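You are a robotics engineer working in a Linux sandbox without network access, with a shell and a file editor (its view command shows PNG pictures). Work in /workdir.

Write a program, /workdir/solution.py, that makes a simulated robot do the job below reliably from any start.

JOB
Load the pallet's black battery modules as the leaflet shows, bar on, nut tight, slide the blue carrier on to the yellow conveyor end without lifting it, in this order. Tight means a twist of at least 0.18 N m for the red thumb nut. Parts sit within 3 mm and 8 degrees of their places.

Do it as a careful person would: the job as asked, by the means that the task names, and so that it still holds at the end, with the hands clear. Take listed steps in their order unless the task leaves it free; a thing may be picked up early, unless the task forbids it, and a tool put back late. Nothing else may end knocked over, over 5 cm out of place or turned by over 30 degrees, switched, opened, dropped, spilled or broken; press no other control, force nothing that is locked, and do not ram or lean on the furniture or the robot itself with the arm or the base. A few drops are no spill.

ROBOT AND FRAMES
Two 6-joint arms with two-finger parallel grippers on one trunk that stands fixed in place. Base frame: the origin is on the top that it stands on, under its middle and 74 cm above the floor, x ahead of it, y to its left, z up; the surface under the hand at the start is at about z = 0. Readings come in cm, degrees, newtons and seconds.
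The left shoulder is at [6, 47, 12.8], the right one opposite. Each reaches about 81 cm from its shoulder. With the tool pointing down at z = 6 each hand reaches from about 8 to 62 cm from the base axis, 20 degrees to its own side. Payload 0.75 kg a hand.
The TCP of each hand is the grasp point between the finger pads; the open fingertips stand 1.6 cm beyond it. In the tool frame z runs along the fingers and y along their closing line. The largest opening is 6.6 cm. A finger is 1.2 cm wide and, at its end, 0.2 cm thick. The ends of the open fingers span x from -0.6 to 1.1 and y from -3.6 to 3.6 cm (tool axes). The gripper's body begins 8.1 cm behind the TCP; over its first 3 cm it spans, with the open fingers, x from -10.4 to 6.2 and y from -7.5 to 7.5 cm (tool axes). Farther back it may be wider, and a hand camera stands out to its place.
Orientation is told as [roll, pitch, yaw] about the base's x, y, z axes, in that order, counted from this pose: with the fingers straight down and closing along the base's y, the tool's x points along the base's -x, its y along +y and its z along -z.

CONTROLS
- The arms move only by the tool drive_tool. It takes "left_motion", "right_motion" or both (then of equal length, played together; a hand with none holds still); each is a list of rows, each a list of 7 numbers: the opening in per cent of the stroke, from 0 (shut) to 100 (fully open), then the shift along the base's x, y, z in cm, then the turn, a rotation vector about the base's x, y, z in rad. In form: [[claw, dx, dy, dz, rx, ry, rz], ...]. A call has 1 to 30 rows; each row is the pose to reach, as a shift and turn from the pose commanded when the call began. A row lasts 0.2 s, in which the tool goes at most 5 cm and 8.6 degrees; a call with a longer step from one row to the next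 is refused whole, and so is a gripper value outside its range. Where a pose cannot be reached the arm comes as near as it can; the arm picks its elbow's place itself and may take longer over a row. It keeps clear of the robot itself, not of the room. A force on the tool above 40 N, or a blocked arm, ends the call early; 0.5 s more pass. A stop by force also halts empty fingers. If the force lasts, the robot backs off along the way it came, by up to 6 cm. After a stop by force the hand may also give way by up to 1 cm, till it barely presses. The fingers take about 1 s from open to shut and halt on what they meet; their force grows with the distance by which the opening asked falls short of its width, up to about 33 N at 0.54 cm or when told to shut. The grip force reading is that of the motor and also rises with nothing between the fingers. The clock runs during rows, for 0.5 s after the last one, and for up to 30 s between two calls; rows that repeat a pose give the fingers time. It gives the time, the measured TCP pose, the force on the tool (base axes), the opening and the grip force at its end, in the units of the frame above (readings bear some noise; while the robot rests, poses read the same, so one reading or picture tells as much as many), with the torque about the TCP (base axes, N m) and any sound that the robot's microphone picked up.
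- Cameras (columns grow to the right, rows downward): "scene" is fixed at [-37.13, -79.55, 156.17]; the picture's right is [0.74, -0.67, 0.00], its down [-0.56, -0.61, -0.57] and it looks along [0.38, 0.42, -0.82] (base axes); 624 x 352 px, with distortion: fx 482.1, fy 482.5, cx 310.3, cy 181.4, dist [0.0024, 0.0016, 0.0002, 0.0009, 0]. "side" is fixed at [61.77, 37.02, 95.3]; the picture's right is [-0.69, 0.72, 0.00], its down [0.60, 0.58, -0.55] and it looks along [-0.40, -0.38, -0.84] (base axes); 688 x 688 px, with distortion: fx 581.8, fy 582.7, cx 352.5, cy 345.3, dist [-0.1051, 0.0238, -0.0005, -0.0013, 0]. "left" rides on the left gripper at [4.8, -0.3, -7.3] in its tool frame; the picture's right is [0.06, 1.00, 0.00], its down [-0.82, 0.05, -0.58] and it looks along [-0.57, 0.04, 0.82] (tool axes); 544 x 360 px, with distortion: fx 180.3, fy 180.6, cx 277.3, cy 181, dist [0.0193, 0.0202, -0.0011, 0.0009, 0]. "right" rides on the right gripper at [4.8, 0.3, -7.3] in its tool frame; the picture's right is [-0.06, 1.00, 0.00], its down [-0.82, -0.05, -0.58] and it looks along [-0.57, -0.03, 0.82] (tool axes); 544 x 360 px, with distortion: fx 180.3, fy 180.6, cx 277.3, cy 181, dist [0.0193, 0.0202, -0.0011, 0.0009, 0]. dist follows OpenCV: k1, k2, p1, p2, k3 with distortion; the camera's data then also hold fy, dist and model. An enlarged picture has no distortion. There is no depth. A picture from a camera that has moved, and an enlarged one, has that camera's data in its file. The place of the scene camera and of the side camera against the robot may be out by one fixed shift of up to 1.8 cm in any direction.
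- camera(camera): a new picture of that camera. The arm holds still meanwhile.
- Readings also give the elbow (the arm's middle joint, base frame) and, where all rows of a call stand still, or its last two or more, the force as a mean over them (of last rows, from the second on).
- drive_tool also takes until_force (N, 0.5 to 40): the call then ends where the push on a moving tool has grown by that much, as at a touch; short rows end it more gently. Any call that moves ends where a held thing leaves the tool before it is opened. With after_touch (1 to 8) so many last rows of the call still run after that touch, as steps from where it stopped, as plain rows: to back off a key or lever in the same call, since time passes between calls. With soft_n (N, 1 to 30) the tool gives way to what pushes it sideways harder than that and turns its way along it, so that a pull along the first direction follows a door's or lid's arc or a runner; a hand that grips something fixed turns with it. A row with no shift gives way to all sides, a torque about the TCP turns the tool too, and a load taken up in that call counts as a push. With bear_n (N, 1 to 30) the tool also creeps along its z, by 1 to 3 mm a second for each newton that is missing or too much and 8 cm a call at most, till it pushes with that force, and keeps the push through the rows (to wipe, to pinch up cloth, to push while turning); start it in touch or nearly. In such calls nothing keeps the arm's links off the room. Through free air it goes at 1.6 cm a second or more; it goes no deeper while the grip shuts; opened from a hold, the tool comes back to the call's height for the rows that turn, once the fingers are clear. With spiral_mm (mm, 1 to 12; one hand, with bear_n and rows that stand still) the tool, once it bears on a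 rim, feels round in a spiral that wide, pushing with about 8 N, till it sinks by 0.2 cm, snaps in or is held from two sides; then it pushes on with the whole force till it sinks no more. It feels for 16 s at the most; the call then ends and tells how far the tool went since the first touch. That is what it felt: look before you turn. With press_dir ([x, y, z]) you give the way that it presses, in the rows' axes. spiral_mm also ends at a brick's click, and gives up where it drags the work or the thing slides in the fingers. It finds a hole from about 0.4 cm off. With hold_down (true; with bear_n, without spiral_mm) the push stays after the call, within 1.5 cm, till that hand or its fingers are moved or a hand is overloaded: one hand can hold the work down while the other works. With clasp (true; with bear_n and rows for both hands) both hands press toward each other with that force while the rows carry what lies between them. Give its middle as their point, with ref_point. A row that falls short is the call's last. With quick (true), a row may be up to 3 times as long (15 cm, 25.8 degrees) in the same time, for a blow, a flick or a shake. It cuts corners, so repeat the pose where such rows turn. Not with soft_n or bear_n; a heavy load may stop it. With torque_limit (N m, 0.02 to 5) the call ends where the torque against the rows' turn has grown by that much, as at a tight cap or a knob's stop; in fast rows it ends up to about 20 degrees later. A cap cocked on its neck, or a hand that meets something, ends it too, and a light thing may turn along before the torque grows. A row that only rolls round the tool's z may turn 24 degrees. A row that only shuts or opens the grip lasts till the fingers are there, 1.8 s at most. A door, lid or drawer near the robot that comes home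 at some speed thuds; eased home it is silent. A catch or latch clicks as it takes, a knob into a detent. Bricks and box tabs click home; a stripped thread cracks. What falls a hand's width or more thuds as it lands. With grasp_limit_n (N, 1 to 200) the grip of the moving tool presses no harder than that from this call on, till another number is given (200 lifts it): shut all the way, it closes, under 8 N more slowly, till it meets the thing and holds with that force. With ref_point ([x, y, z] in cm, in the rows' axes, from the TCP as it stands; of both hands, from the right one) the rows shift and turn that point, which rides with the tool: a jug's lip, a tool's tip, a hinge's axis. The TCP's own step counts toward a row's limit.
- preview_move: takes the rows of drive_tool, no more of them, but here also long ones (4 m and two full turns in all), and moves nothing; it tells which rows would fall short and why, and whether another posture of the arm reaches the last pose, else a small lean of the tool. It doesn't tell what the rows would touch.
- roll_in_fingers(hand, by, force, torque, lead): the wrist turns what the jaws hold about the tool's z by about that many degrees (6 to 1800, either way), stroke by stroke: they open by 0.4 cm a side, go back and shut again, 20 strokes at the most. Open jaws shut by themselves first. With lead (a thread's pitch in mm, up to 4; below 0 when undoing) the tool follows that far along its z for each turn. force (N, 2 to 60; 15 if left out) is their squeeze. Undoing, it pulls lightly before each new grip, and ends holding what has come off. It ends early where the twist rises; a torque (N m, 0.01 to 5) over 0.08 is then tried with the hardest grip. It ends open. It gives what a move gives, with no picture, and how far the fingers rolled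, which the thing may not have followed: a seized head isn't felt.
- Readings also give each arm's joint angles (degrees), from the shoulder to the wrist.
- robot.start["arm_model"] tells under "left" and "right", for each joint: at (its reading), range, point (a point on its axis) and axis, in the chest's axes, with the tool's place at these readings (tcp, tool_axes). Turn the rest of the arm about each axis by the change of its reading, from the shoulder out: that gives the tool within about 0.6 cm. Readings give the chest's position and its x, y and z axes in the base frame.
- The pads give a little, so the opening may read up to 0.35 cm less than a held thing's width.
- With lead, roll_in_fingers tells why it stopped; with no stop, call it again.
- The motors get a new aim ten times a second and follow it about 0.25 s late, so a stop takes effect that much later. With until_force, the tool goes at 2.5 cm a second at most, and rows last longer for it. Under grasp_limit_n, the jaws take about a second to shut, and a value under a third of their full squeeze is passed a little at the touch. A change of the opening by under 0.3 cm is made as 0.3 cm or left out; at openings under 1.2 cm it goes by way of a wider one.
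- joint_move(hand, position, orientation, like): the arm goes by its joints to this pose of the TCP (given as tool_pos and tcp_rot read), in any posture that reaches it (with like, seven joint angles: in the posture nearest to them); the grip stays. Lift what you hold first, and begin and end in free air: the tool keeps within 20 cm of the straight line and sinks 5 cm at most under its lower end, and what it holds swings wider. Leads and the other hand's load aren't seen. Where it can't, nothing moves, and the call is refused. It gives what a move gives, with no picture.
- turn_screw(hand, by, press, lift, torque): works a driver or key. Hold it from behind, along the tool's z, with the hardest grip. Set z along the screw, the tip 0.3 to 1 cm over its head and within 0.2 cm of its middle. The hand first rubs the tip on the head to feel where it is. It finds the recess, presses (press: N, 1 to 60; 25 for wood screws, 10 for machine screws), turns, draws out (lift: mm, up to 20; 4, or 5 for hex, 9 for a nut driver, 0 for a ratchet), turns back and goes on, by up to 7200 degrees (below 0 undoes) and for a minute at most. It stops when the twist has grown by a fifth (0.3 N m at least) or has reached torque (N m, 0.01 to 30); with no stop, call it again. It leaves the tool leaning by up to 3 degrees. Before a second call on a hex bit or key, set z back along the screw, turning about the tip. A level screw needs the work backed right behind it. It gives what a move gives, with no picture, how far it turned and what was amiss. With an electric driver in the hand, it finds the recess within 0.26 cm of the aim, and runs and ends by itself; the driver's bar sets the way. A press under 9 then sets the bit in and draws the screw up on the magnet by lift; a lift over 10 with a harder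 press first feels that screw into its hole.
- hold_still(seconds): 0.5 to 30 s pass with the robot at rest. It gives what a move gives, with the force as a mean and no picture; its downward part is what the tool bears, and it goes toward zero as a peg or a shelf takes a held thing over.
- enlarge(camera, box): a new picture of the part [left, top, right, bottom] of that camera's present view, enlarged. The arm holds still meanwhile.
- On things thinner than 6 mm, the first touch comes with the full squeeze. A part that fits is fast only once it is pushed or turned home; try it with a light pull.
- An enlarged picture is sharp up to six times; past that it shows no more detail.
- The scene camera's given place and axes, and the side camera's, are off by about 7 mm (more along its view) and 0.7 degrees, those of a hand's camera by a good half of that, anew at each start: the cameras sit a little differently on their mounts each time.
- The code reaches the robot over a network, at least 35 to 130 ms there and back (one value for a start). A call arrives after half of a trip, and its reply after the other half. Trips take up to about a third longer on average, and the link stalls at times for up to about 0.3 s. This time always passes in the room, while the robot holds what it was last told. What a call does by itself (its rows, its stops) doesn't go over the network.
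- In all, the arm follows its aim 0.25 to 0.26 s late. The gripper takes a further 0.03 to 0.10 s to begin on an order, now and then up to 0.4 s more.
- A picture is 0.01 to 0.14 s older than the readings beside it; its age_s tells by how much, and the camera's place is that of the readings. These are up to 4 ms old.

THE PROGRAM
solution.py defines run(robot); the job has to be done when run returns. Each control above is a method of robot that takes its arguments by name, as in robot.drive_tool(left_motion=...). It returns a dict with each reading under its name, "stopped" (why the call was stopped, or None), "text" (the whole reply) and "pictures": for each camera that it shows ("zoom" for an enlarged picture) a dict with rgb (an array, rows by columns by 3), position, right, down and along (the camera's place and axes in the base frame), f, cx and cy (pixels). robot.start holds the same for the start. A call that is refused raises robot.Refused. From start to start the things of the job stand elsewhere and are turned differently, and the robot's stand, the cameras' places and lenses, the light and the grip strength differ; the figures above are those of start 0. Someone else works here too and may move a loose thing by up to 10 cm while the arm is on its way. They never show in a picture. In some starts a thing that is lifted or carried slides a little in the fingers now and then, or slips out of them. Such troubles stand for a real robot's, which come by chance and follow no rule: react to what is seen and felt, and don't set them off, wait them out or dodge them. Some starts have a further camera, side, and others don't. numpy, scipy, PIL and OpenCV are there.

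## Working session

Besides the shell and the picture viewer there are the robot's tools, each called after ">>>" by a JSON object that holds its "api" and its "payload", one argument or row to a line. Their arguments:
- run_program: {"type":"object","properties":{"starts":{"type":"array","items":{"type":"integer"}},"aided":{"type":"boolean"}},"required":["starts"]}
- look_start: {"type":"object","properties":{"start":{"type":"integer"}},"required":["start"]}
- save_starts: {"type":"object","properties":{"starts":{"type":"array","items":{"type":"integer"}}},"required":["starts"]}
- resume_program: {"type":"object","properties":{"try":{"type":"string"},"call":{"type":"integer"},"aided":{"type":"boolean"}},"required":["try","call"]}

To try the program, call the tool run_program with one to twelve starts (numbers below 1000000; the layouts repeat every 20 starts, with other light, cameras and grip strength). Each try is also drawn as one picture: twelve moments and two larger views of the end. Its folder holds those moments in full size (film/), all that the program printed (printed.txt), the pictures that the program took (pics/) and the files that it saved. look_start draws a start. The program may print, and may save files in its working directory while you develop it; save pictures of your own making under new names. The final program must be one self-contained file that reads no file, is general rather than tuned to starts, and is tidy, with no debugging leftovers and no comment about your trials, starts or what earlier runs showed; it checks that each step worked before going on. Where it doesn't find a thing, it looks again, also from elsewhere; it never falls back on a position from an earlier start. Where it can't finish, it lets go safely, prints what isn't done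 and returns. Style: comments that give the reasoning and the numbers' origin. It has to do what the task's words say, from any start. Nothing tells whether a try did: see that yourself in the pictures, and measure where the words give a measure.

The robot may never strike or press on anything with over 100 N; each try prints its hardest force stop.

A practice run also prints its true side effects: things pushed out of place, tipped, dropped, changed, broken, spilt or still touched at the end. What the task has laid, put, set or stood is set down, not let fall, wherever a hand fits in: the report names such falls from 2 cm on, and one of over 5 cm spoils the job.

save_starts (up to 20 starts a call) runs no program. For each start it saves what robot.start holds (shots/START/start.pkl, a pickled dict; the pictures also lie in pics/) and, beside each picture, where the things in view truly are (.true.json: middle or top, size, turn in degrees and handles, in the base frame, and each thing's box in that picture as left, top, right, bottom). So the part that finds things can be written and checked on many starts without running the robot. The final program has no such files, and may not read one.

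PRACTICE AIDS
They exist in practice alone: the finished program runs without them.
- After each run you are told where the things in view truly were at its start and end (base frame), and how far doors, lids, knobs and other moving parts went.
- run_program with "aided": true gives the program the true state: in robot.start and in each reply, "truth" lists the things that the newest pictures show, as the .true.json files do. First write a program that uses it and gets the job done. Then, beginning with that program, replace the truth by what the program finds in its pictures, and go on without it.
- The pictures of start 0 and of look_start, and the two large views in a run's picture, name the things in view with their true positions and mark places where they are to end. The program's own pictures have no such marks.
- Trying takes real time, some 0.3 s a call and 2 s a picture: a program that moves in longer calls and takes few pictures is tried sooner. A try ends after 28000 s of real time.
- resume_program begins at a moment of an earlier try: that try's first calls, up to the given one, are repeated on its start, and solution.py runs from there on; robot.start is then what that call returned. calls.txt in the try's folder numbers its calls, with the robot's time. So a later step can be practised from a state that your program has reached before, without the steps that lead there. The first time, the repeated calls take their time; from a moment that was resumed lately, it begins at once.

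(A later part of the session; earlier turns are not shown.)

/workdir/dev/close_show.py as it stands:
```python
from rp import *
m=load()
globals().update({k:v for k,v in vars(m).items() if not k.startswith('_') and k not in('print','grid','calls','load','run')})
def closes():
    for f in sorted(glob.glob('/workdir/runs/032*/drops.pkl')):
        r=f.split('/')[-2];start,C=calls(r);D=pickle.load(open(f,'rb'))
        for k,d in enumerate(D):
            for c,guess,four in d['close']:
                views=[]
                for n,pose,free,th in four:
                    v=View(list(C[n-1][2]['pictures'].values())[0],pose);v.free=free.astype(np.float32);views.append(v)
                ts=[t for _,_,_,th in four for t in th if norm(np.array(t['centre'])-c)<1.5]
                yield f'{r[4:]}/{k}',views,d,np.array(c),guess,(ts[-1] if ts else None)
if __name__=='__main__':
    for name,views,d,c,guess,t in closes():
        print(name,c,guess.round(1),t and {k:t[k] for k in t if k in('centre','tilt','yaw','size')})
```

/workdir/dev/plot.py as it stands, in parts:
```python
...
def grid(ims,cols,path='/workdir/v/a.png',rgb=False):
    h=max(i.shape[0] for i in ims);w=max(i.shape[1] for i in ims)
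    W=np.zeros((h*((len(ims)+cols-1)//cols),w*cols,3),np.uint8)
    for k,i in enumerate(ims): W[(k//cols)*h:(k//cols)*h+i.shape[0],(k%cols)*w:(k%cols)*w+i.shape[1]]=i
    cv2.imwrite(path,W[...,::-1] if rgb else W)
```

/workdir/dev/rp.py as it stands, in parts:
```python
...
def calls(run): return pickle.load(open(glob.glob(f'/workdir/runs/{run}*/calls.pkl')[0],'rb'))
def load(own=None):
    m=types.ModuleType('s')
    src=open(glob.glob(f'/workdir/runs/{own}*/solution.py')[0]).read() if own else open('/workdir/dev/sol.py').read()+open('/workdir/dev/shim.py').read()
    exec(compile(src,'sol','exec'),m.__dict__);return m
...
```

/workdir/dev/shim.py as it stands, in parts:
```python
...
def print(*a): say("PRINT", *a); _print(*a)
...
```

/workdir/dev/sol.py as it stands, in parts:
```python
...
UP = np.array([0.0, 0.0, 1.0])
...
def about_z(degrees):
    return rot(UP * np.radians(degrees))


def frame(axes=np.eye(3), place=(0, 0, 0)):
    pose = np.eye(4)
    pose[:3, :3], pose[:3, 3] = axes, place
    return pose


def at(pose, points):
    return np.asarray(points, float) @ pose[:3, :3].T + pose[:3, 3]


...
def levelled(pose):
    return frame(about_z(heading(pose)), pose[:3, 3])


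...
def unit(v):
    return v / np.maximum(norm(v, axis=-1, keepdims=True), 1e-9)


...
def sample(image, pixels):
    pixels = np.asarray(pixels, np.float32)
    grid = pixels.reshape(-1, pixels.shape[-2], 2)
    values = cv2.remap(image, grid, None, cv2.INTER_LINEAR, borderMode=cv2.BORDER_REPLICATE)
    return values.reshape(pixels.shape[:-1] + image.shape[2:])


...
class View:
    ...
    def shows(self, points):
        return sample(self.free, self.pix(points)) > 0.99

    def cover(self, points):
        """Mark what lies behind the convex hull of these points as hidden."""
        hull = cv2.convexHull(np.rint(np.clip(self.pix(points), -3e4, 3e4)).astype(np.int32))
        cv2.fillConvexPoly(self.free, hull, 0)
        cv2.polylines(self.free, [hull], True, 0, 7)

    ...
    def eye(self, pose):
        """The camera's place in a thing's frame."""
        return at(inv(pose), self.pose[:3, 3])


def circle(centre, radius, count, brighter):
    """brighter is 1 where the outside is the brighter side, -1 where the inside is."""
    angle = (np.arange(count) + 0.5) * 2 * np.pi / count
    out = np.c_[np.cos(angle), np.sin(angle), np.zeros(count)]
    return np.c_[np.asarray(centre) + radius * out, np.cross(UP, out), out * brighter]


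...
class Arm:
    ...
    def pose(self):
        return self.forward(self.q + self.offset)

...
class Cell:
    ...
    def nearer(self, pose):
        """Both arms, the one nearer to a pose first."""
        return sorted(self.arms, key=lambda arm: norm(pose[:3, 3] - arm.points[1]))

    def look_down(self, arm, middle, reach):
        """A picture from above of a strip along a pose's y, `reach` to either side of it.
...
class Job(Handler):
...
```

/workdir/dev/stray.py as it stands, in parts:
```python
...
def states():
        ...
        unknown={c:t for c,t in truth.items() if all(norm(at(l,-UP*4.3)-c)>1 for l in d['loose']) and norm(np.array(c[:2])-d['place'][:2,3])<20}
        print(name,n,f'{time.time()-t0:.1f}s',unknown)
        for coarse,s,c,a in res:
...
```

View /workdir/v/a.png

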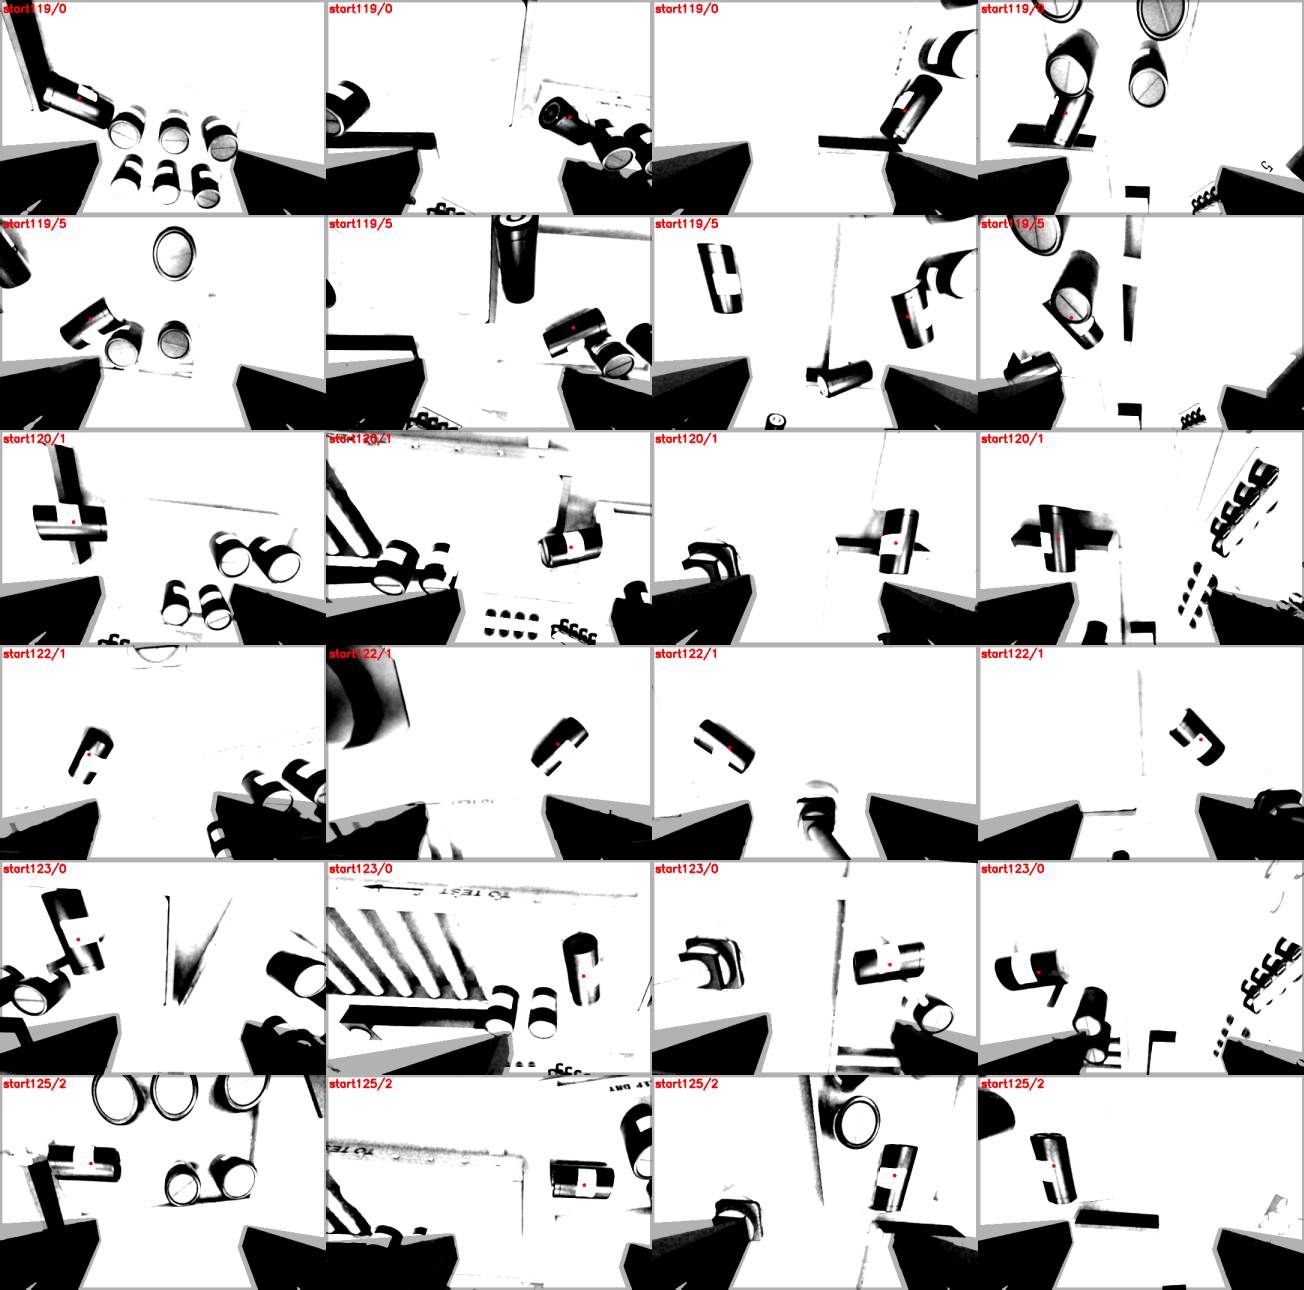

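```bash
cd /workdir/dev && cat > cs4.py <<'EOF'
from close_show import *
import time
R,HALF=2.26,4.2
ALONG=np.r_[np.tile(np.linspace(-.85,.85,6),2),np.repeat([-1,1],5)][:,None]
ROUND=np.radians(np.r_[np.repeat([-90,90],6),np.tile(np.linspace(-60,60,5),2)])[:,None]
def prep(views,known):
    for v in views:
        rgb=cv2.GaussianBlur(v.rgb,(0,0),1)
        f=2.5*rgb.max(axis=2)-1.5*rgb.min(axis=2)
        v.value=np.log(np.clip(f/np.percentile(f,60),0.25,0.8)).astype(np.float32)
        for top in known: v.cover(at(top,np.vstack([circle(UP*z,2.3,12,1)[:,:3] for z in(0,-8.6)])))
def contrast(views,middles,axes,blur):
    total,count=0,0
    for view in views:
        sight=view.pose[:3,3]-middles
        ahead=(sight*axes).sum(1,keepdims=True)
        toward=unit(sight-ahead*axes)[:,None]
        a=axes[:,None]
        out=np.cos(ROUND)*toward*np.sign(HALF-ALONG*ahead[:,None])+np.sin(ROUND)*np.cross(toward,a)
        pix=[view.pix(middles[:,None]+ALONG*(HALF+s)*a+(R+s)*out) for s in(-blur,blur)]
        inside,outside=(sample(view.value,p) for p in pix)
        free=sample(view.free,pix[0])*sample(view.free,pix[1])
        step=np.clip((outside-inside)/0.6,-0.3,1)
        total=total+(step*free).sum(1);count=count+free.sum(1)
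    return total/(count+15)
def refine(views,middle,axis,rng=np.random.default_rng(0)):
    for blur in(0.8,0.7,0.6,0.5,0.4,0.3,0.3,0.25,0.2,0.2):
        M=middle+rng.normal(0,blur,(200,3))*(.6,.6,.8);A=unit(axis+rng.normal(0,blur/5,(200,3)))
        best=np.argsort(-contrast(views,M,A,blur))[:8]
        middle,axis=M[best].mean(0),unit(A[best].mean(0))
    return contrast(views,middle[None],axis[None],0.3)[0],middle,axis
DIRS=np.array([about_z(yaw)@(0,np.cos(p),np.sin(p)) for p in np.radians([0,22,45,67]) for yaw in np.arange(0,180 if p==0 else 360,22.5/np.cos(p))])
def locate(views,place,reach):
    G=np.mgrid[-reach:reach+.1:1.25,-reach:reach+.1:1.25,2.3:12:1.33].reshape(3,-1).T+(*place[:2],0)
    S=np.array([contrast(views,G,np.tile(a,(len(G),1)),0.9) for a in DIRS])
    best,which=S.max(0),S.argmax(0)
    out=[];tried=[]
    for i in np.argsort(-best):
        if len(tried)>=4: break
        if all(norm(G[i]-t)>2 for t in tried):
            tried.append(G[i]);out.append((best[i],*refine(views,G[i],DIRS[which[i]])))
    return sorted(out,key=lambda o:-o[1])
if __name__=='__main__':
    for name,views,d,c,guess,t in closes():
        t0=time.time();prep(views,d['loose']);res=locate(views,guess,5)
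        print(name,c,t['tilt'],f'{time.time()-t0:.1f}s')
        for coarse,s,mid,a in res[:3]:
            print(f'     {coarse:.2f} {s:.2f} tilt {np.degrees(np.arccos(abs(a[2]))):.0f} yaw {np.degrees(np.arctan2(a[1],a[0])):.0f}','| err',(mid-c).round(1))
EOF
OMP_NUM_THREADS=1 python3 cs4.py
```

```text
start119/0 [38.  17.   7.5] 109 0.8s
     0.64 0.57 tilt 79 yaw -114 | err [ 0.3 -0.   0.7]
     0.55 0.56 tilt 77 yaw -114 | err [0.3 0.  0.7]
     0.61 0.46 tilt 48 yaw -122 | err [ 0.  -0.8  0.4]
start119/1 [11.7 24.4  2.3] 90 0.8s
     0.61 0.67 tilt 88 yaw -89 | err [ 0.9 -0.   0.3]
     0.65 0.66 tilt 88 yaw -89 | err [0.9 0.  0.4]
     0.49 0.52 tilt 55 yaw 98 | err [ 0.7 -0.2  1.3]
start119/2 [33.7 17.4  7.5] 109 0.8s
     0.58 0.59 tilt 69 yaw -132 | err [0.6 0.  0. ]
     0.57 0.59 tilt 71 yaw -132 | err [0.6 0.  0. ]
     0.63 0.59 tilt 69 yaw -132 | err [ 0.7  0.  -0. ]
start119/3 [16.9 -7.   2.3] 90 0.8s
     0.67 0.71 tilt 89 yaw -107 | err [0.9 0.1 0.3]
     0.52 0.71 tilt 90 yaw 73 | err [0.9 0.1 0.3]
     0.63 0.71 tilt 90 yaw -108 | err [0.9 0.1 0.3]
start119/5 [31.7 11.9  7.8] 115 0.8s
     0.70 0.54 tilt 78 yaw -163 | err [ 0.5 -0.2 -0.4]
     0.64 0.48 tilt 43 yaw -178 | err [1.2 0.5 1.1]
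     0.61 0.45 tilt 26 yaw 97 | err [ 1.7 -0.2 -1.2]
start119/5 [40.6 21.9  6.3] 90 0.8s
     0.59 0.53 tilt 86 yaw 122 | err [0.8 0.2 0.2]
     0.61 0.47 tilt 84 yaw -131 | err [ 1.2  3.8 -0.3]
     0.54 0.43 tilt 43 yaw -70 | err [ 1.2 -0.  -1. ]
start120/1 [28.4  5.8  7.6] 68 0.9s
     0.63 0.66 tilt 66 yaw -92 | err [ 0.1 -0.1  0. ]
     0.58 0.40 tilt 57 yaw 140 | err [ 2.2  0.8 -2.6]
     0.54 0.35 tilt 44 yaw 28 | err [-4.2  0.5 -1.1]
start120/3 [21.2 16.5  2.3] 90 0.8s
     0.63 0.61 tilt 88 yaw -51 | err [ 0.2 -0.1  0.3]
     0.56 0.61 tilt 83 yaw -51 | err [ 0.2 -0.1  0.2]
     0.60 0.61 tilt 89 yaw 129 | err [ 0.2 -0.2  0.3]
start120/3 [27.3  5.7  7.6] 57 0.8s
     0.62 0.64 tilt 56 yaw -92 | err [ 0.2 -0.1  0.1]
     0.63 0.43 tilt 54 yaw 156 | err [ 2.2  1.  -2.9]
     0.54 0.39 tilt 36 yaw -156 | err [ 1.7 -1.6 -0.8]
start122/1 [ 14.5 -12.1   2.3] 90 0.8s
     0.67 0.69 tilt 87 yaw 138 | err [0.6 0.1 0.1]
     0.45 0.68 tilt 89 yaw 138 | err [0.6 0.1 0.1]
     0.55 0.68 tilt 89 yaw -42 | err [0.6 0.  0.1]
start122/2 [25.4 12.6  6.3] 90 0.8s
     0.59 0.63 tilt 88 yaw 106 | err [ 0.9 -0.2  0.1]
     0.47 0.63 tilt 87 yaw 105 | err [ 0.8 -0.2  0.1]
     0.51 0.40 tilt 50 yaw 83 | err [ 2.  -0.3  2.5]
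start123/0 [24.6  2.2  9.3] 90 0.9s
     0.56 0.69 tilt 86 yaw -167 | err [-0.4 -0.1 -0.4]
     0.62 0.69 tilt 87 yaw -168 | err [-0.5 -0.1 -0.4]
     0.57 0.47 tilt 27 yaw 139 | err [-2.3 -1.6 -3. ]
start125/2 [24.   8.6  6.3] 90 0.9s
     0.51 0.66 tilt 89 yaw -89 | err [ 0.  -0.5 -0.3]
     0.59 0.66 tilt 90 yaw 91 | err [-0.  -0.5 -0.3]
     0.51 0.41 tilt 23 yaw 148 | err [ 1.1  1.2 -3.1]
start125/4 [ 16.2 -12.9   2.3] 90 0.9s
     0.70 0.78 tilt 88 yaw 46 | err [-0.3 -0.3 -0.1]
     0.76 0.78 tilt 89 yaw 46 | err [-0.3 -0.4 -0.1]
     0.50 0.78 tilt 89 yaw -133 | err [-0.3 -0.3 -0.1]
```

```bash
cd /workdir/dev && cat > cs5.py <<'EOF'
from cs4 import *
from stray import states
def coarse(views,place,reach=24,step=1.25):
    G=np.mgrid[-reach:reach+.1:step,-reach:reach+.1:step,2.3:11:2].reshape(3,-1).T+(*place[:2],0)
    dark,seen=0,0
    for v in views:
        p=v.pix(G[:,None]);free=sample(v.free,p)[:,0]
        near=cv2.erode(v.value,np.ones((15,15)))
        dark=dark+free*(sample(near,p)[:,0]<np.log(.45));seen=seen+free
    G=G[(dark>0.6*seen)&(seen>.5)]
    S=np.array([contrast(views,G,np.tile(a,(len(G),1)),0.9) for a in DIRS])
    best,which=S.max(0),S.argmax(0)
    out=[];tried=[]
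    for i in np.argsort(-best):
        if len(tried)>=10: break
        if all(norm(G[i]-t)>3 for t in tried):
            tried.append(G[i]);out.append((best[i],*refine(views,G[i],DIRS[which[i]])))
    res=[]
    for o in sorted(out,key=lambda o:-o[1]):
        if all(norm(o[2][:2]-r[2][:2])>5 for r in res): res.append(o)
    return res,len(G)
if __name__=='__main__':
  for name,views,d,truth in states():
    t0=time.time();prep(views,d['loose'])
    unknown={c:t for c,t in truth.items() if all(norm(at(l,-UP*4.3)-c)>1.5 for l in d['loose']) and norm(np.array(c[:2])-d['place'][:2,3])<26}
    if not unknown: continue
    res,n=coarse(views,d['place'][:3,3])
    print(name,n,f'{time.time()-t0:.1f}s',unknown)
    for co,s,c,a in res[:5]:
        t=min(truth,key=lambda t:norm((c-t)[:2]))
        print(f'     {co:.2f} {s:.2f}',c.round(1),f'tilt {np.degrees(np.arccos(abs(a[2]))):.0f}','| err',(c-t).round(1) if norm((c-t)[:2])<4 else 'FALSE',truth[t] if norm((c-t)[:2])<4 else '')
EOF
OMP_NUM_THREADS=1 python3 cs5.py
```

```text
start118/1 587 1.4s {(32.0, 14.0, 6.3): 90}
     0.37 0.53 [32.8 18.3  1.5] tilt 29 | err [-2.9 -1.4 -6.8] 0
     0.34 0.52 [28.5 13.   9. ] tilt 40 | err [2.  2.1 0.7] 0
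     0.35 0.32 [ 44.8 -19.3   6.2] tilt 47 | err FALSE 
     0.35 0.28 [28.  -2.5  1.2] tilt 84 | err FALSE 
start118/2 987 1.9s {(32.0, 14.0, 6.3): 90, (26.4, 12.8, 6.3): 90}
     0.60 0.52 [ 46.5 -22.    5.4] tilt 30 | err FALSE 
     0.56 0.51 [32.8 15.1  2.4] tilt 59 | err [ 0.8  1.1 -3.9] 90
     0.55 0.42 [27.2 10.5  8.8] tilt 71 | err [ 0.8 -2.3  2.5] 90
start118/3 821 1.7s {(31.9, 14.0, 6.3): 90, (16.5, 8.6, 2.3): 90, (26.4, 12.8, 6.3): 90}
     0.63 0.68 [16.6  8.3  1.9] tilt 82 | err [ 0.1 -0.3 -0.4] 90
     0.52 0.51 [25.6 12.2  7.1] tilt 66 | err [-0.8 -0.6  0.8] 90
     0.49 0.49 [32.  15.2  2.1] tilt 53 | err [ 0.1  1.2 -4.2] 90
start118/4 784 2.0s {(31.9, 14.0, 6.3): 90, (16.5, 8.6, 2.3): 90, (26.4, 12.8, 6.3): 90}
     0.63 0.62 [16.5  8.4  2.4] tilt 83 | err [ 0.  -0.2  0.1] 90
     0.46 0.60 [26.4 12.5  6.6] tilt 85 | err [ 0.  -0.3  0.3] 90
     0.50 0.40 [32.5 14.5  4.9] tilt 43 | err [ 0.6  0.5 -1.4] 90
start118/5 1079 2.1s {(12.8, 10.1, 2.3): 90, (35.5, 14.5, 6.3): 90, (17.4, -12.9, 2.3): 90, (25.6, 12.6, 6.3): 90}
     0.64 0.73 [24.9 12.2  7.5] tilt 70 | err [-0.7 -0.4  1.2] 90
     0.61 0.51 [35.7 15.   4.8] tilt 50 | err [ 0.2  0.5 -1.5] 90
     0.53 0.46 [ 13.6 -13.3   2.2] tilt 26 | err [-3.8 -0.4 -0.1] 90
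     0.62 0.45 [12.3  9.3  3. ] tilt 78 | err [-0.5 -0.8  0.7] 90
start118/6 1096 2.0s {(12.8, 10.1, 2.3): 90, (37.9, 14.8, 6.3): 90, (31.8, 20.2, 6.3): 90, (17.4, -12.9, 2.3): 90, (25.5, 12.6, 6.3): 90}
     0.58 0.62 [25.3 12.5  6.4] tilt 87 | err [-0.2 -0.1  0.1] 90
     0.53 0.53 [ 17.5 -13.1   2.4] tilt 85 | err [ 0.1 -0.2  0.1] 90
     0.53 0.53 [12.8 10.   2.4] tilt 74 | err [-0.  -0.1  0.1] 90
     0.62 0.53 [37.4 14.7  6.3] tilt 50 | err [-0.5 -0.1 -0. ] 90
     0.60 0.48 [31.2 19.6  7.3] tilt 38 | err [-0.6 -0.6  1. ] 90
start119/0 865 1.8s {(38.2, 17.9, 6.3): 90}
     0.69 0.66 [38.5 17.9  7.6] tilt 86 | err [0.3 0.  1.3] 90
     0.58 0.44 [46.4 -7.3  3.1] tilt 43 | err FALSE 
     0.58 0.37 [ 47.9 -15.3   2.2] tilt 59 | err FALSE 
     0.51 0.33 [ 30.1 -21.1   3.4] tilt 86 | err FALSE 
     0.51 0.28 [ 37.  -22.2   3.3] tilt 90 | err FALSE 
start119/1 817 1.6s {(37.5, 12.1, 9.2): 34, (38.0, 18.6, 6.3): 90}
     0.51 0.52 [36.6 12.  10.1] tilt 70 | err [-0.9 -0.1  0.9] 34
     0.52 0.50 [39.  19.1  6.6] tilt 72 | err [1.  0.5 0.3] 90
     0.54 0.34 [47.1 -9.1  1.8] tilt 36 | err FALSE 
start119/2 514 1.3s {(37.5, 12.1, 9.2): 34, (38.0, 18.6, 6.3): 90}
     0.50 0.63 [38.8 18.8  6.4] tilt 89 | err [0.8 0.2 0.1] 90
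     0.45 0.40 [28.   8.5  1.7] tilt 26 | err FALSE 
     0.52 0.33 [35.3 10.7  9. ] tilt 43 | err [-2.2 -1.4 -0.2] 34
start119/3 747 1.6s {(37.5, 12.1, 9.2): 34, (25.4, 17.1, 2.3): 90, (38.0, 18.6, 6.3): 90}
     0.71 0.76 [26.3 17.   2.6] tilt 89 | err [ 0.9 -0.1  0.3] 90
     0.65 0.60 [38.5 18.3  7.9] tilt 67 | err [ 0.5 -0.3  1.6] 90
     0.57 0.44 [38.3 12.2  9.4] tilt 87 | err [0.8 0.1 0.2] 34
start119/4 1275 2.1s {(44.6, 18.5, 6.3): 90, (37.5, 12.1, 9.2): 34, (25.4, 17.1, 2.3): 90, (38.0, 18.6, 6.3): 90}
     0.59 0.49 [39.7 10.6  3.6] tilt 29 | err [ 2.2 -1.5 -5.6] 34
     0.58 0.41 [45.  18.8  7. ] tilt 84 | err [0.4 0.3 0.7] 90
     0.73 0.41 [ 48.1 -10.3   1.7] tilt 89 | err FALSE 
     0.51 0.39 [38.5 18.7  8.7] tilt 29 | err [0.5 0.1 2.4] 90
     0.54 0.32 [ 48.3 -17.    1.7] tilt 65 | err FALSE 
start119/5 916 1.8s {(44.6, 18.6, 6.3): 90, (37.5, 12.1, 9.2): 34, (25.4, 17.1, 2.3): 90, (38.0, 18.6, 6.3): 90}
     0.69 0.72 [26.4 17.1  2.3] tilt 77 | err [1. 0. 0.] 90
     0.60 0.58 [38.7 18.6  7. ] tilt 81 | err [0.7 0.  0.7] 90
     0.66 0.52 [36.9 11.   9.5] tilt 26 | err [-0.6 -1.1  0.3] 34
     0.59 0.52 [45.6 18.7  5.9] tilt 60 | err [ 1.   0.1 -0.4] 90
     0.54 0.40 [47.9 -7.3  2.4] tilt 44 | err FALSE 
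start119/6 823 1.7s {(44.6, 18.6, 6.3): 90, (37.5, 12.1, 9.2): 34, (25.4, 17.1, 2.3): 90, (38.0, 18.6, 6.3): 90}
     0.65 0.63 [38.7 19.   7.4] tilt 71 | err [0.7 0.4 1.1] 90
     0.59 0.62 [26.2 17.   3.7] tilt 76 | err [ 0.8 -0.1  1.4] 90
     0.63 0.57 [45.4 18.5  6.6] tilt 88 | err [ 0.8 -0.1  0.3] 90
     0.57 0.46 [37.2 10.9  9.5] tilt 22 | err [-0.3 -1.2  0.3] 34
     0.57 0.36 [45.7 -7.2  3.6] tilt 42 | err FALSE 
start120/1 732 1.6s {(27.0, 5.8, 7.6): 65}
     0.44 0.61 [28.1  5.9  6.3] tilt 73 | err [ 1.1  0.1 -1.3] 65
     0.50 0.38 [22.1  5.4 10.6] tilt 12 | err FALSE 
     0.47 0.37 [ 40.7 -18.8   2.5] tilt 44 | err FALSE 
start120/2 857 1.7s {(27.0, 5.8, 7.6): 65}
     0.69 0.59 [27.2  5.9  7.4] tilt 75 | err [ 0.2  0.1 -0.2] 65
     0.46 0.42 [55.2  8.9  2.3] tilt 40 | err FALSE 
     0.44 0.40 [54.6 13.9  6.4] tilt 40 | err FALSE 
start120/3 1157 2.0s {(36.5, 16.6, 6.3): 90, (27.0, 5.8, 7.6): 65}
     0.62 0.66 [27.2  5.7  7.5] tilt 66 | err [ 0.2 -0.1 -0.1] 65
     0.62 0.54 [37.  16.5  5.2] tilt 58 | err [ 0.5 -0.1 -1.1] 90
     0.50 0.40 [ 38.2 -21.9   6.1] tilt 73 | err FALSE 
start120/4 843 1.7s {(36.5, 16.6, 6.3): 90, (19.5, 14.4, 2.3): 90, (27.0, 5.8, 7.6): 65}
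     0.64 0.64 [19.8 14.3  2.6] tilt 86 | err [ 0.3 -0.1  0.3] 90
     0.51 0.44 [34.4 14.5 10.7] tilt 36 | err [-2.1 -2.1  4.4] 90
     0.56 0.43 [39.6 15.4  1.9] tilt 22 | err [ 3.1 -1.2 -4.4] 90
     0.49 0.38 [28.6  6.4  7.3] tilt 67 | err [ 1.6  0.6 -0.3] 65
start120/5 955 1.8s {(27.8, 13.1, 8.1): 60, (33.9, 15.4, 6.3): 90, (19.5, 14.4, 2.3): 90, (27.0, 5.8, 7.6): 64}
     0.66 0.64 [34.2 15.2  6.3] tilt 89 | err [ 0.3 -0.2  0. ] 90
     0.59 0.58 [19.8 14.4  2.1] tilt 72 | err [ 0.3 -0.  -0.2] 90
     0.51 0.32 [28.7  5.4  8.1] tilt 53 | err [ 1.7 -0.4  0.5] 64
start120/6 937 1.8s {(27.8, 13.1, 8.1): 60, (33.9, 15.4, 6.3): 90, (19.5, 14.4, 2.3): 90, (27.0, 5.8, 7.6): 64}
     0.63 0.62 [19.7 14.3  2.3] tilt 88 | err [ 0.2 -0.1 -0. ] 90
     0.63 0.57 [34.2 15.1  6.4] tilt 87 | err [ 0.3 -0.3  0.1] 90
     0.50 0.37 [27.4  4.4  9.8] tilt 19 | err [ 0.4 -1.4  2.2] 64
     0.45 0.33 [29.  13.3  8.7] tilt 82 | err [1.2 0.2 0.6] 60
start123/2 603 1.4s {(26.9, 14.0, 9.9): 0}
     0.50 0.40 [24.4 13.7  9.8] tilt 29 | err [-2.5 -0.3 -0.1] 0
     0.40 0.40 [ 42.4 -17.2   3. ] tilt 33 | err FALSE 
     0.45 0.33 [31.8 16.7  3. ] tilt 48 | err FALSE 
     0.42 0.28 [ 31.1 -15.5   7.1] tilt 47 | err FALSE 
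     0.40 0.21 [22.7 22.1  1.6] tilt 86 | err FALSE 
start123/3 371 1.2s {(26.9, 14.0, 9.9): 0}
     0.56 0.42 [28.8 14.9  7.3] tilt 83 | err [ 1.9  0.9 -2.6] 0
     0.39 0.35 [23.4 16.  10.3] tilt 45 | err FALSE 
start123/4 384 1.2s {(26.9, 14.0, 9.9): 0}
     0.56 0.39 [28.9 14.6  6.9] tilt 83 | err [ 2.   0.6 -3. ] 0
     0.45 0.37 [24.  16.1  9.4] tilt 41 | err [-2.9  2.1 -0.5] 0
start123/5 589 1.4s {(26.9, 14.0, 9.9): 0, (29.7, 25.5, 6.3): 90}
     0.57 0.56 [28.2 24.6  8. ] tilt 40 | err [-1.5 -0.9  1.7] 90
     0.54 0.45 [29.  14.7  7.3] tilt 57 | err [ 2.1  0.7 -2.6] 0
start123/6 612 1.5s {(26.9, 14.0, 9.9): 0, (29.7, 25.5, 6.3): 90}
     0.60 0.58 [28.6 24.   8.9] tilt 29 | err [-1.1 -1.5  2.6] 90
     0.41 0.37 [28.9 15.6  8.4] tilt 58 | err [ 2.   1.6 -1.5] 0
     0.42 0.33 [33.9 19.1  4.7] tilt 86 | err [-1.4 -3.4 -3.6] 0
start119/0 651 1.5s {(38.0, 17.0, 7.5): 109}
     0.65 0.67 [39.5 16.8  6.3] tilt 59 | err [ 1.5 -0.2 -1.2] 109
     0.72 0.42 [47.6 -8.9  2. ] tilt 34 | err FALSE 
     0.53 0.33 [ 47.3 -20.6   1.9] tilt 40 | err FALSE 
start119/1 569 1.4s {(38.0, 16.9, 7.5): 109}
     0.75 0.70 [38.7 16.9  7.4] tilt 68 | err [ 0.7 -0.  -0.1] 109
     0.60 0.41 [45.9 -8.8  3. ] tilt 32 | err FALSE 
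     0.53 0.33 [ 46.8 -15.5   1.8] tilt 37 | err FALSE 
start119/2 878 1.7s {(33.7, 17.4, 7.5): 109}
     0.65 0.65 [34.7 17.5  6.7] tilt 61 | err [ 1.   0.1 -0.8] 109
     0.63 0.39 [45.7 -9.1  3.3] tilt 35 | err FALSE 
     0.57 0.32 [ 47.  -22.    2.2] tilt 68 | err FALSE 
start119/3 1160 2.1s {(16.9, -7.0, 2.3): 90, (33.7, 17.4, 7.5): 109}
     0.61 0.61 [18.1 -7.2  1.7] tilt 77 | err [ 1.2 -0.2 -0.6] 90
     0.61 0.56 [35.5 18.1  6.6] tilt 51 | err [ 1.8  0.7 -0.9] 109
     0.62 0.46 [ 47.7 -24.6   2. ] tilt 43 | err FALSE 
     0.58 0.35 [47.1 -8.9  2.9] tilt 35 | err FALSE 
     0.54 0.28 [ 45.2 -16.6   4.7] tilt 75 | err FALSE 
start119/4 451 1.2s {(33.7, 17.4, 7.5): 109}
     0.57 0.56 [34.4 17.3  7.7] tilt 65 | err [ 0.7 -0.1  0.2] 109
     0.42 0.36 [30.1  8.6  2.2] tilt 88 | err FALSE 
     0.45 0.34 [34.8 11.3  7.7] tilt 80 | err FALSE 
start119/5 1254 2.1s {(16.9, -7.0, 2.3): 90, (31.7, 11.9, 7.8): 115, (40.6, 21.9, 6.3): 90}
     0.66 0.58 [42.2 22.4  5.2] tilt 86 | err [ 1.6  0.5 -1.1] 90
     0.56 0.52 [36.4 13.8  4.8] tilt 41 | err FALSE 
     0.59 0.48 [30.6 11.6  8.4] tilt 77 | err [-1.1 -0.3  0.6] 115
     0.61 0.36 [ 43.8 -11.9   6.9] tilt 60 | err FALSE 
     0.56 0.33 [ 48.5 -22.9   1.8] tilt 85 | err FALSE 
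start120/1 532 1.4s {(28.4, 5.8, 7.6): 68}
     0.60 0.64 [28.7  5.7  7.7] tilt 68 | err [ 0.3 -0.1  0.1] 68
     0.47 0.35 [24.3  8.3  9.6] tilt 43 | err FALSE 
start120/2 515 1.4s {(28.4, 5.8, 7.6): 68}
     0.67 0.66 [28.6  5.7  7.6] tilt 69 | err [ 0.2 -0.1 -0. ] 68
     0.47 0.30 [48.8 10.6  9.8] tilt 64 | err FALSE 
start120/3 777 1.6s {(21.2, 16.5, 2.3): 90, (27.3, 5.7, 7.6): 57}
     0.55 0.53 [28.3  5.7  6.2] tilt 79 | err [ 1.   0.  -1.4] 57
     0.59 0.46 [21.  14.6  4.6] tilt 54 | err [-0.2 -1.9  2.3] 90
start120/4 658 1.5s {(21.2, 16.5, 2.3): 90, (27.3, 5.7, 7.6): 57}
     0.68 0.65 [27.5  5.6  7.4] tilt 62 | err [ 0.2 -0.1 -0.2] 57
     0.63 0.55 [21.6 16.2  2.3] tilt 81 | err [ 0.4 -0.3 -0. ] 90
start120/5 1137 2.0s {(21.2, 16.5, 2.3): 90, (27.3, 5.7, 7.6): 58}
     0.64 0.68 [27.5  5.6  7.6] tilt 60 | err [ 0.2 -0.1  0. ] 58
     0.61 0.47 [21.1 14.7  3.6] tilt 59 | err [-0.1 -1.8  1.3] 90
     0.52 0.39 [52.6 12.7  8.8] tilt 49 | err FALSE 
     0.53 0.39 [ 38.2 -20.9   2.2] tilt 22 | err FALSE 
start122/1 1106 1.9s {(14.5, -12.1, 2.3): 90}
     0.55 0.55 [ 15.  -12.1   2.8] tilt 83 | err [ 0.5 -0.   0.5] 90
     0.60 0.41 [ 49.5 -29.8   1.7] tilt 74 | err FALSE 
     0.50 0.31 [ 48.9 -34.9   1.3] tilt 79 | err FALSE 
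     0.49 0.31 [ 48.1 -41.5   1.1] tilt 75 | err FALSE 
     0.49 0.30 [ 38.7 -34.4   2.6] tilt 82 | err FALSE 
start122/2 516 1.3s {(25.4, 12.6, 6.3): 90, (14.5, -12.1, 2.3): 90}
     0.65 0.69 [ 15.1 -12.1   2.5] tilt 89 | err [0.6 0.  0.2] 90
     0.55 0.54 [26.2 12.7  5.6] tilt 86 | err [ 0.8  0.1 -0.7] 90
     0.49 0.42 [25.8 18.1  2.1] tilt 37 | err [-2.7 -0.2 -6.2] 0
start122/3 386 1.2s {(25.5, 12.6, 6.3): 90}
     0.57 0.63 [26.5 12.5  6.3] tilt 85 | err [ 1.  -0.1 -0. ] 90
     0.45 0.30 [32.1 -1.3  2. ] tilt 37 | err FALSE 
start123/0 792 1.8s {(24.6, 2.2, 9.3): 90}
     0.52 0.67 [24.   2.2  9.5] tilt 88 | err [-0.6  0.   0.2] 90
     0.53 0.40 [ 33.  -15.7   3.2] tilt 34 | err FALSE 
     0.51 0.38 [30.2 16.6  3.8] tilt 26 | err FALSE 
     0.51 0.37 [ 40.7 -18.3   2.7] tilt 35 | err FALSE 
     0.54 0.30 [ 42.3 -25.5   2.2] tilt 52 | err FALSE 
start123/1 388 1.2s {(24.6, 2.2, 9.3): 90}
     0.58 0.67 [23.9  2.3  9.7] tilt 86 | err [-0.7  0.1  0.4] 90
     0.42 0.34 [28.7 15.5  6. ] tilt 70 | err FALSE 
start125/2 524 1.4s {(24.0, 8.6, 6.3): 90}
     0.61 0.63 [23.7  8.1  6.9] tilt 87 | err [-0.3 -0.5  0.6] 90
     0.36 0.32 [ 1.3 -1.9  3. ] tilt 7 | err FALSE 
     0.44 0.32 [23.9  3.   7.9] tilt 61 | err FALSE 
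start125/3 552 1.4s {(24.0, 8.6, 6.3): 90}
     0.66 0.71 [24.   8.2  6.3] tilt 83 | err [-0.  -0.4 -0. ] 90
     0.52 0.47 [ 43.2 -24.3   2.3] tilt 29 | err FALSE 
start125/4 1045 1.9s {(16.2, -12.9, 2.3): 90}
     0.64 0.69 [ 15.8 -13.2   4.1] tilt 54 | err [-0.4 -0.3  1.8] 90
     0.52 0.47 [23.8  6.3  7.5] tilt 27 | err [-0.2 -2.3  1.2] 90
     0.50 0.36 [ 42.8 -25.6   2.8] tilt 72 | err FALSE 
     0.52 0.33 [ 35.5 -31.9   2.4] tilt 88 | err FALSE 
     0.48 0.31 [ 44.  -40.2   6.4] tilt 23 | err FALSE 
start125/5 589 1.4s {(24.0, 8.6, 6.3): 90, (16.2, -12.9, 2.3): 90}
     0.76 0.73 [ 15.9 -13.3   2.4] tilt 90 | err [-0.3 -0.4  0.1] 90
     0.59 0.66 [23.8  8.2  6.6] tilt 82 | err [-0.2 -0.4  0.3] 90
```

```bash
cd /workdir/dev && cat > cs6.py <<'EOF'
from cs4 import *
ims=[]
for name,views,d,c,guess,t in closes():
    prep(views,d['loose']);_,s,mid,a=locate(views,guess,5)[0]
    x=unit(np.cross(a,UP));pose=frame(np.c_[x,a,np.cross(x,a)],mid)
    if t['tilt']!=90: continue
    pose=levelled(pose)
    out=[]
    for end in (pose,pose@frame(about_z(180))):
        view=min(views,key=lambda v:v.eye(end)[1])
        rings = np.vstack([circle(UP * 0, radius, 24, 1) for radius in np.arange(0.2, 1.7, 0.2)])
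        points = at(end, rings[:, [0, 2, 1]] - (0, 4.15, 0))
        red, _, blue = sample(view.rgb, view.pix(points)).T
        w=np.median((red - blue) * view.shows(points)) / np.median(view.grey)
        out.append(f'{w:.2f} eye {view.eye(end).round(0)} shown {view.shows(points).mean():.1f}')
        im=(255*(view.rgb/255)**.7).astype(np.uint8);P=view.pix(points);c0=P.mean(0).astype(int)
        im=cv2.copyMakeBorder(im,60,60,60,60,cv2.BORDER_CONSTANT)[c0[1]+15:c0[1]+105,c0[0]+15:c0[0]+105]
        im=cv2.resize(im,None,fx=3,fy=3)
        for p in P[-24:]: cv2.circle(im,tuple(((p-c0+45.5)*3).astype(int)),1,(255,0,0),-1)
        cv2.putText(im,f'{w:.2f}',(5,20),0,.6,(255,255,0),2);ims.append(im)
    print(name,out)
grid(ims,6,rgb=True)
EOF
OMP_NUM_THREADS=1 python3 cs6.py
```

```text
start119/1 ['0.21 eye [  5. -11.  35.] shown 1.0', '0.02 eye [ -5. -13.  34.] shown 1.0']
start119/3 ['-0.03 eye [22.  3. 34.] shown 1.0', '-0.06 eye [ -2. -15.  35.] shown 1.0']
start119/5 ['0.09 eye [-16.  -5.  31.] shown 1.0', '0.48 eye [  1. -14.  31.] shown 1.0']
start120/3 ['-0.05 eye [ -5. -14.  35.] shown 1.0', '0.04 eye [-10.  -5.  34.] shown 1.0']
start122/1 ['0.20 eye [  2. -11.  35.] shown 1.0', '-0.00 eye [ -3. -14.  35.] shown 1.0']
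start122/2 ['0.26 eye [-25.  -6.  30.] shown 1.0', '0.12 eye [  5. -12.  31.] shown 1.0']
start123/0 ['-0.18 eye [ 13. -18.  28.] shown 1.0', '-0.09 eye [ -2. -20.  28.] shown 1.0']
start125/2 ['0.05 eye [  5. -11.  31.] shown 1.0', '0.10 eye [-21.  -7.  31.] shown 1.0']
start125/4 ['-0.06 eye [  2. -12.  35.] shown 1.0', '0.02 eye [-11.  -5.  35.] shown 1.0']
```

View /workdir/v/a.png

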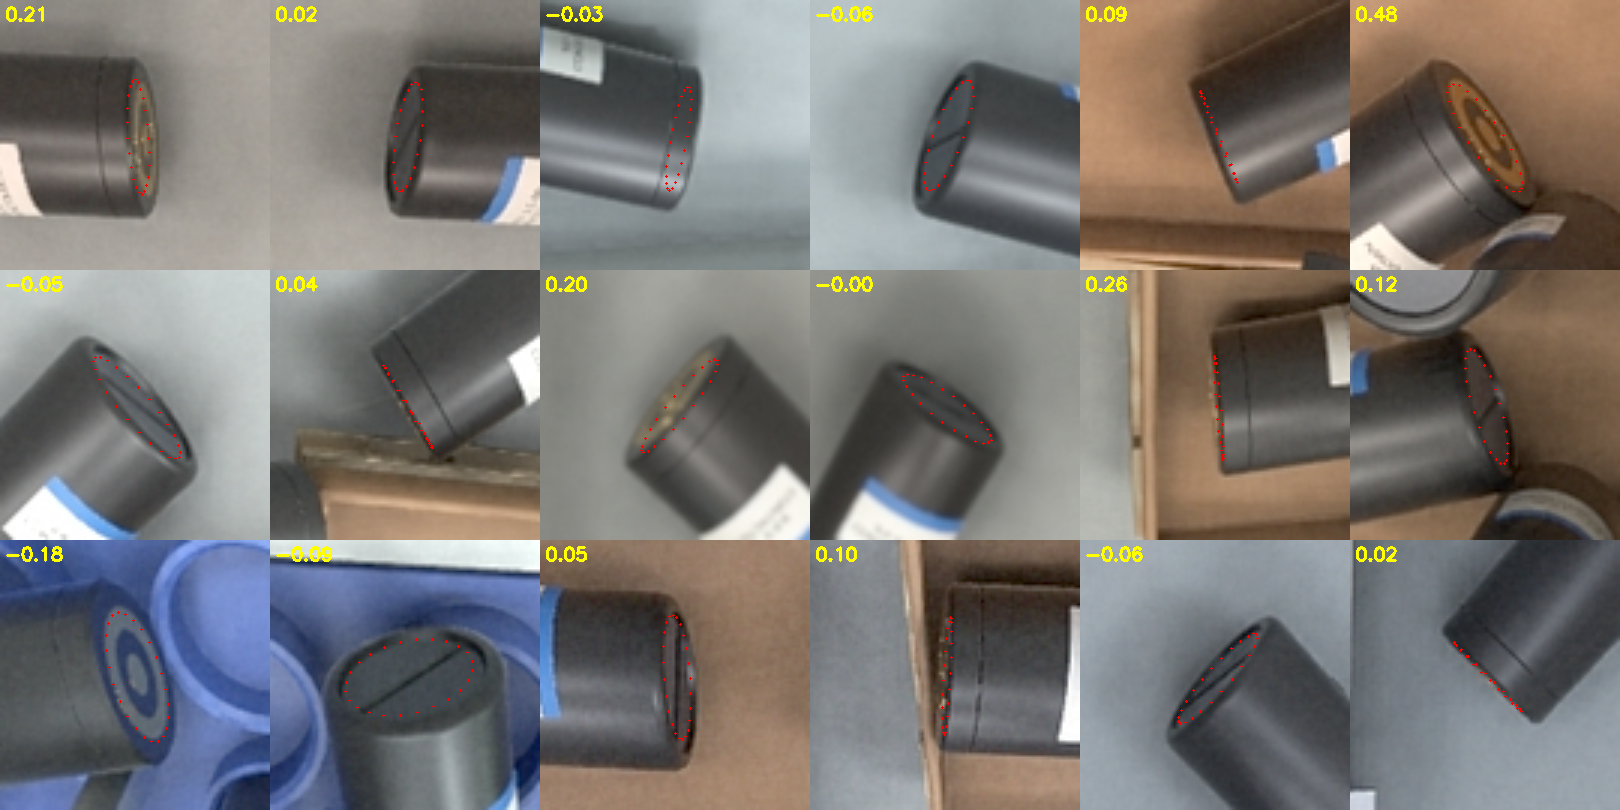

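```bash
cd /workdir && grep -n -B3 -i "Traceback\|STOPPED.*reach\|REFUSED" runs/032*/log.txt runs/031*/log.txt | cut -c1-260 | head -40; grep -h -A14 "Traceback" runs/032*/log.txt | tail -16 | cut -c1-220
cd dev && cat > reachmap.py <<'EOF'
from rp import *
m=load();start,C=calls('032_start119')
class F: pass
r=F();r.start=start
job=m.Job(r)
res={}
def go(arm,pose,*a): res['p']=pose
job.go=go
for a in job.arms: a.look=lambda *a,**k:None
for turn in (0,90):
  print('turn',turn)
  for x in range(60,-15,-8):
    row=[]
    for y in range(60,-61,-8):
        mid=m.frame(m.about_z(turn),(x,y,8));arm=job.nearer(mid)[0]
        try:
            job.look_down(arm,mid,15);p=res['p']@arm.mount
            row.append(f'{np.hypot(p[0,3]-x,p[1,3]-y):3.0f}'+('m' if np.hypot(*res['p'][:2,3])<13 else ' '))
        except m.Mishap: row.append('  X ')
    print(f'{x:4d}',''.join(row))
EOF
OMP_NUM_THREADS=1 python3 reachmap.py
```

```text
runs/032_start122/log.txt-221-[184] move r t=293 to [ 0.7  -1.75 29.19] h90.0 t0.0 err [ 0.45  0.08 -0.19] 0.9deg F[ 4.6 -4.4 -0.3] w6.6
runs/032_start122/log.txt-222-[186] move r t=295 to [24.7  -4.31 29.79] h90.0 t6.0 err [-0.01  0.27 -0.28] 0.8deg F[-3.6 -6.9 -5. ] w6.6
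runs/032_start122/log.txt-223-[188] move r t=299 to [ -3.19 -21.07  29.19] h-0.0 t0.0 err [-0.11  0.13 -0.06] 0.4deg F[-0.9  3.1  1.5] w6.6
runs/032_start122/log.txt:224:[189] Traceback (most recent call last):
--
runs/032_start122/log.txt-245-
runs/032_start122/log.txt-246-During handling of the above exception, another exception occurred:
runs/032_start122/log.txt-247-
runs/032_start122/log.txt:248:Traceback (most recent call last):
--
runs/032_start122/log.txt-268-
runs/032_start122/log.txt-269-[189] PRINT d:
runs/032_start122/log.txt-270-
runs/032_start122/log.txt:271:Traceback (most recent call last):
--
runs/032_start123/log.txt-196-[168] move l t=256 to [22.11  7.3  29.96] h-0.0 t0.0 err [ 0.13 -0.05 -0.48] 0.3deg F[-2.8  6.4 -4.3] w6.6
runs/032_start123/log.txt-197-[169] note module 44/0.61 31/0.43 39/0.54 32/0.44 47/0.65 38/0.53 42/0.58 36/0.50
runs/032_start123/log.txt-198-[170] move l t=260 to [25.02 41.   27.  ] h-0.0 t0.0 err [-0.26 -0.18  0.23] 0.1deg F[ 2.6 -1.3  2.2] w6.6
runs/032_start123/log.txt:199:[171] Traceback (most recent call last):
--
runs/032_start123/log.txt-220-
runs/032_start123/log.txt-221-During handling of the above exception, another exception occurred:
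runs/032_start123/log.txt-222-
runs/032_start123/log.txt:223:Traceback (most recent call last):
--
Traceback (most recent call last):
  File "solution.py", line 1803, in run
    try: _run(Rec(robot))
         ~~~~^^^^^^^^^^^^
  File "solution.py", line 1864, in _run
    v = job.look_down(job.nearer(frame(place=guess))[0], middle, 20)
  File "solution.py", line 1028, in look_down
    self.go(arm, arm.drawn_in(pose))
    ~~~~~~~^^^^^^^^^^^^^^^^^^^^^^^^^
  File "solution.py", line 1008, in go
    self.travel(arm, goal, height)
    ~~~~~~~~~~~^^^^^^^^^^^^^^^^^^^
  File "solution.py", line 1004, in travel
    arm.move(*[above(pose) for pose in (arm.pose, goal) if pose[2, 3] < height - 0.3], goal)
    ~~~~~~~~^^^^^^^^^^^^^^^^^^^^^^^^^^^^^^^^^^^^^^^^^^^^^^^^^^^^^^^^^^^^^^^^^^^^^^^^^^^^^^^^
turn 0
  60  12  12  12  12  16  21  22  26  26  22  21  16  12  12  12  12 
  52   6   6   6   6   9  12  16  22  22  16  12   9   6   6   6   6 
  44   6   6   6   6   6   6  12  21  21  12   6   6   6   6   6   6 
  36   6   6   6   6   6   6   6  16  16   6   6   6   6   6   6   6 
  28   6   6   6   6   6   6   6   9   9   6   6   6   6   6   6   6 
  20   6   6   6   6   6   6   6   6   6   6   6   6   6   6   6   6 
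  12   6   6   6   6   6   6   6   6m  6m  6   6   6   6   6   6   6 
   4   6   6   6   6   6   6   6m  6m  6m  6m  6   6   6   6   6   6 
  -4   6   6   6   6   6   6   6   6m  6m  6   6   6   6   6   6   6 
 -12   6   6  11   6   6   6   6   6   6   6   6   6   6  11   6   6 
turn 90
  60  24  23  22  23  23  24  26  29  30  26  24  23  23  22  23  24 
  52  20   6   6   9  16  21  22  24  24  22  21  16   9   6   6  20 
  44   6   6   6   6   6   6  12  21  21  12   6   6   6   6   6   6 
  36   6   6   6   6   6   6   6  12  12   6   6   6   6   6   6   6 
  28   6   6   6   6   6   6   6   9   9   6   6   6   6   6   6   6 
  20   6   6   6   6   6   6   6   6   6   6   6   6   6   6   6   6 
  12   6   6   6   6   6   6   6   6   6   6   6   6   6   6   6   6 
   4   7   2  10   6   6   6   6   6m  6m  6   6   6   6  10   2   7 
  -4  12  10   6   6   6   6   6   6m  6m  6   6   6   6   6  10  12 
 -12  20  19   6   6   6   6   6   6m  6m  6   6   6   6   6  18  20 
```

```bash
cd /workdir && for r in 122 123; do grep -A45 -m1 "Traceback" runs/032_start$r/log.txt | grep -v '^\s*[~^]*$' | grep -i "mishap\|refused\|error\|in move\|in drive\|in send" | cut -c1-400; echo; done; cd dev; python3 - <<'EOF'
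from rp import *
for r in ('032_start122','032_start123'):
    s,C=calls(r);n,k,rep=C[-1];print(n,type(rep), rep if isinstance(rep,str) else [l for l in rep['text'].split('\n') if 'reach' in l or 'stop' in l.lower()])
EOF
```

```text
  File "solution.py", line 621, in move
  File "solution.py", line 569, in drive
    raise Mishap("it slipped out of the fingers")
<run_path>.Mishap: it slipped out of the fingers
  File "solution.py", line 613, in move
    raise Mishap("the arm doesn't reach that far")
<run_path>.Mishap: the arm doesn't reach that far

  File "solution.py", line 621, in move
  File "solution.py", line 569, in drive
    raise Mishap("it slipped out of the fingers")
<run_path>.Mishap: it slipped out of the fingers
  File "solution.py", line 621, in move
  File "solution.py", line 571, in drive
    raise Mishap(stopped)

enlarge <class 'dict'> []
drive_tool <class 'dict'> ["right hand out of reach, approached as far as the arm can: row 13 (row 13: the arm would meet the robot's body; short by 0.6 cm and 0.0 degrees)"]
```

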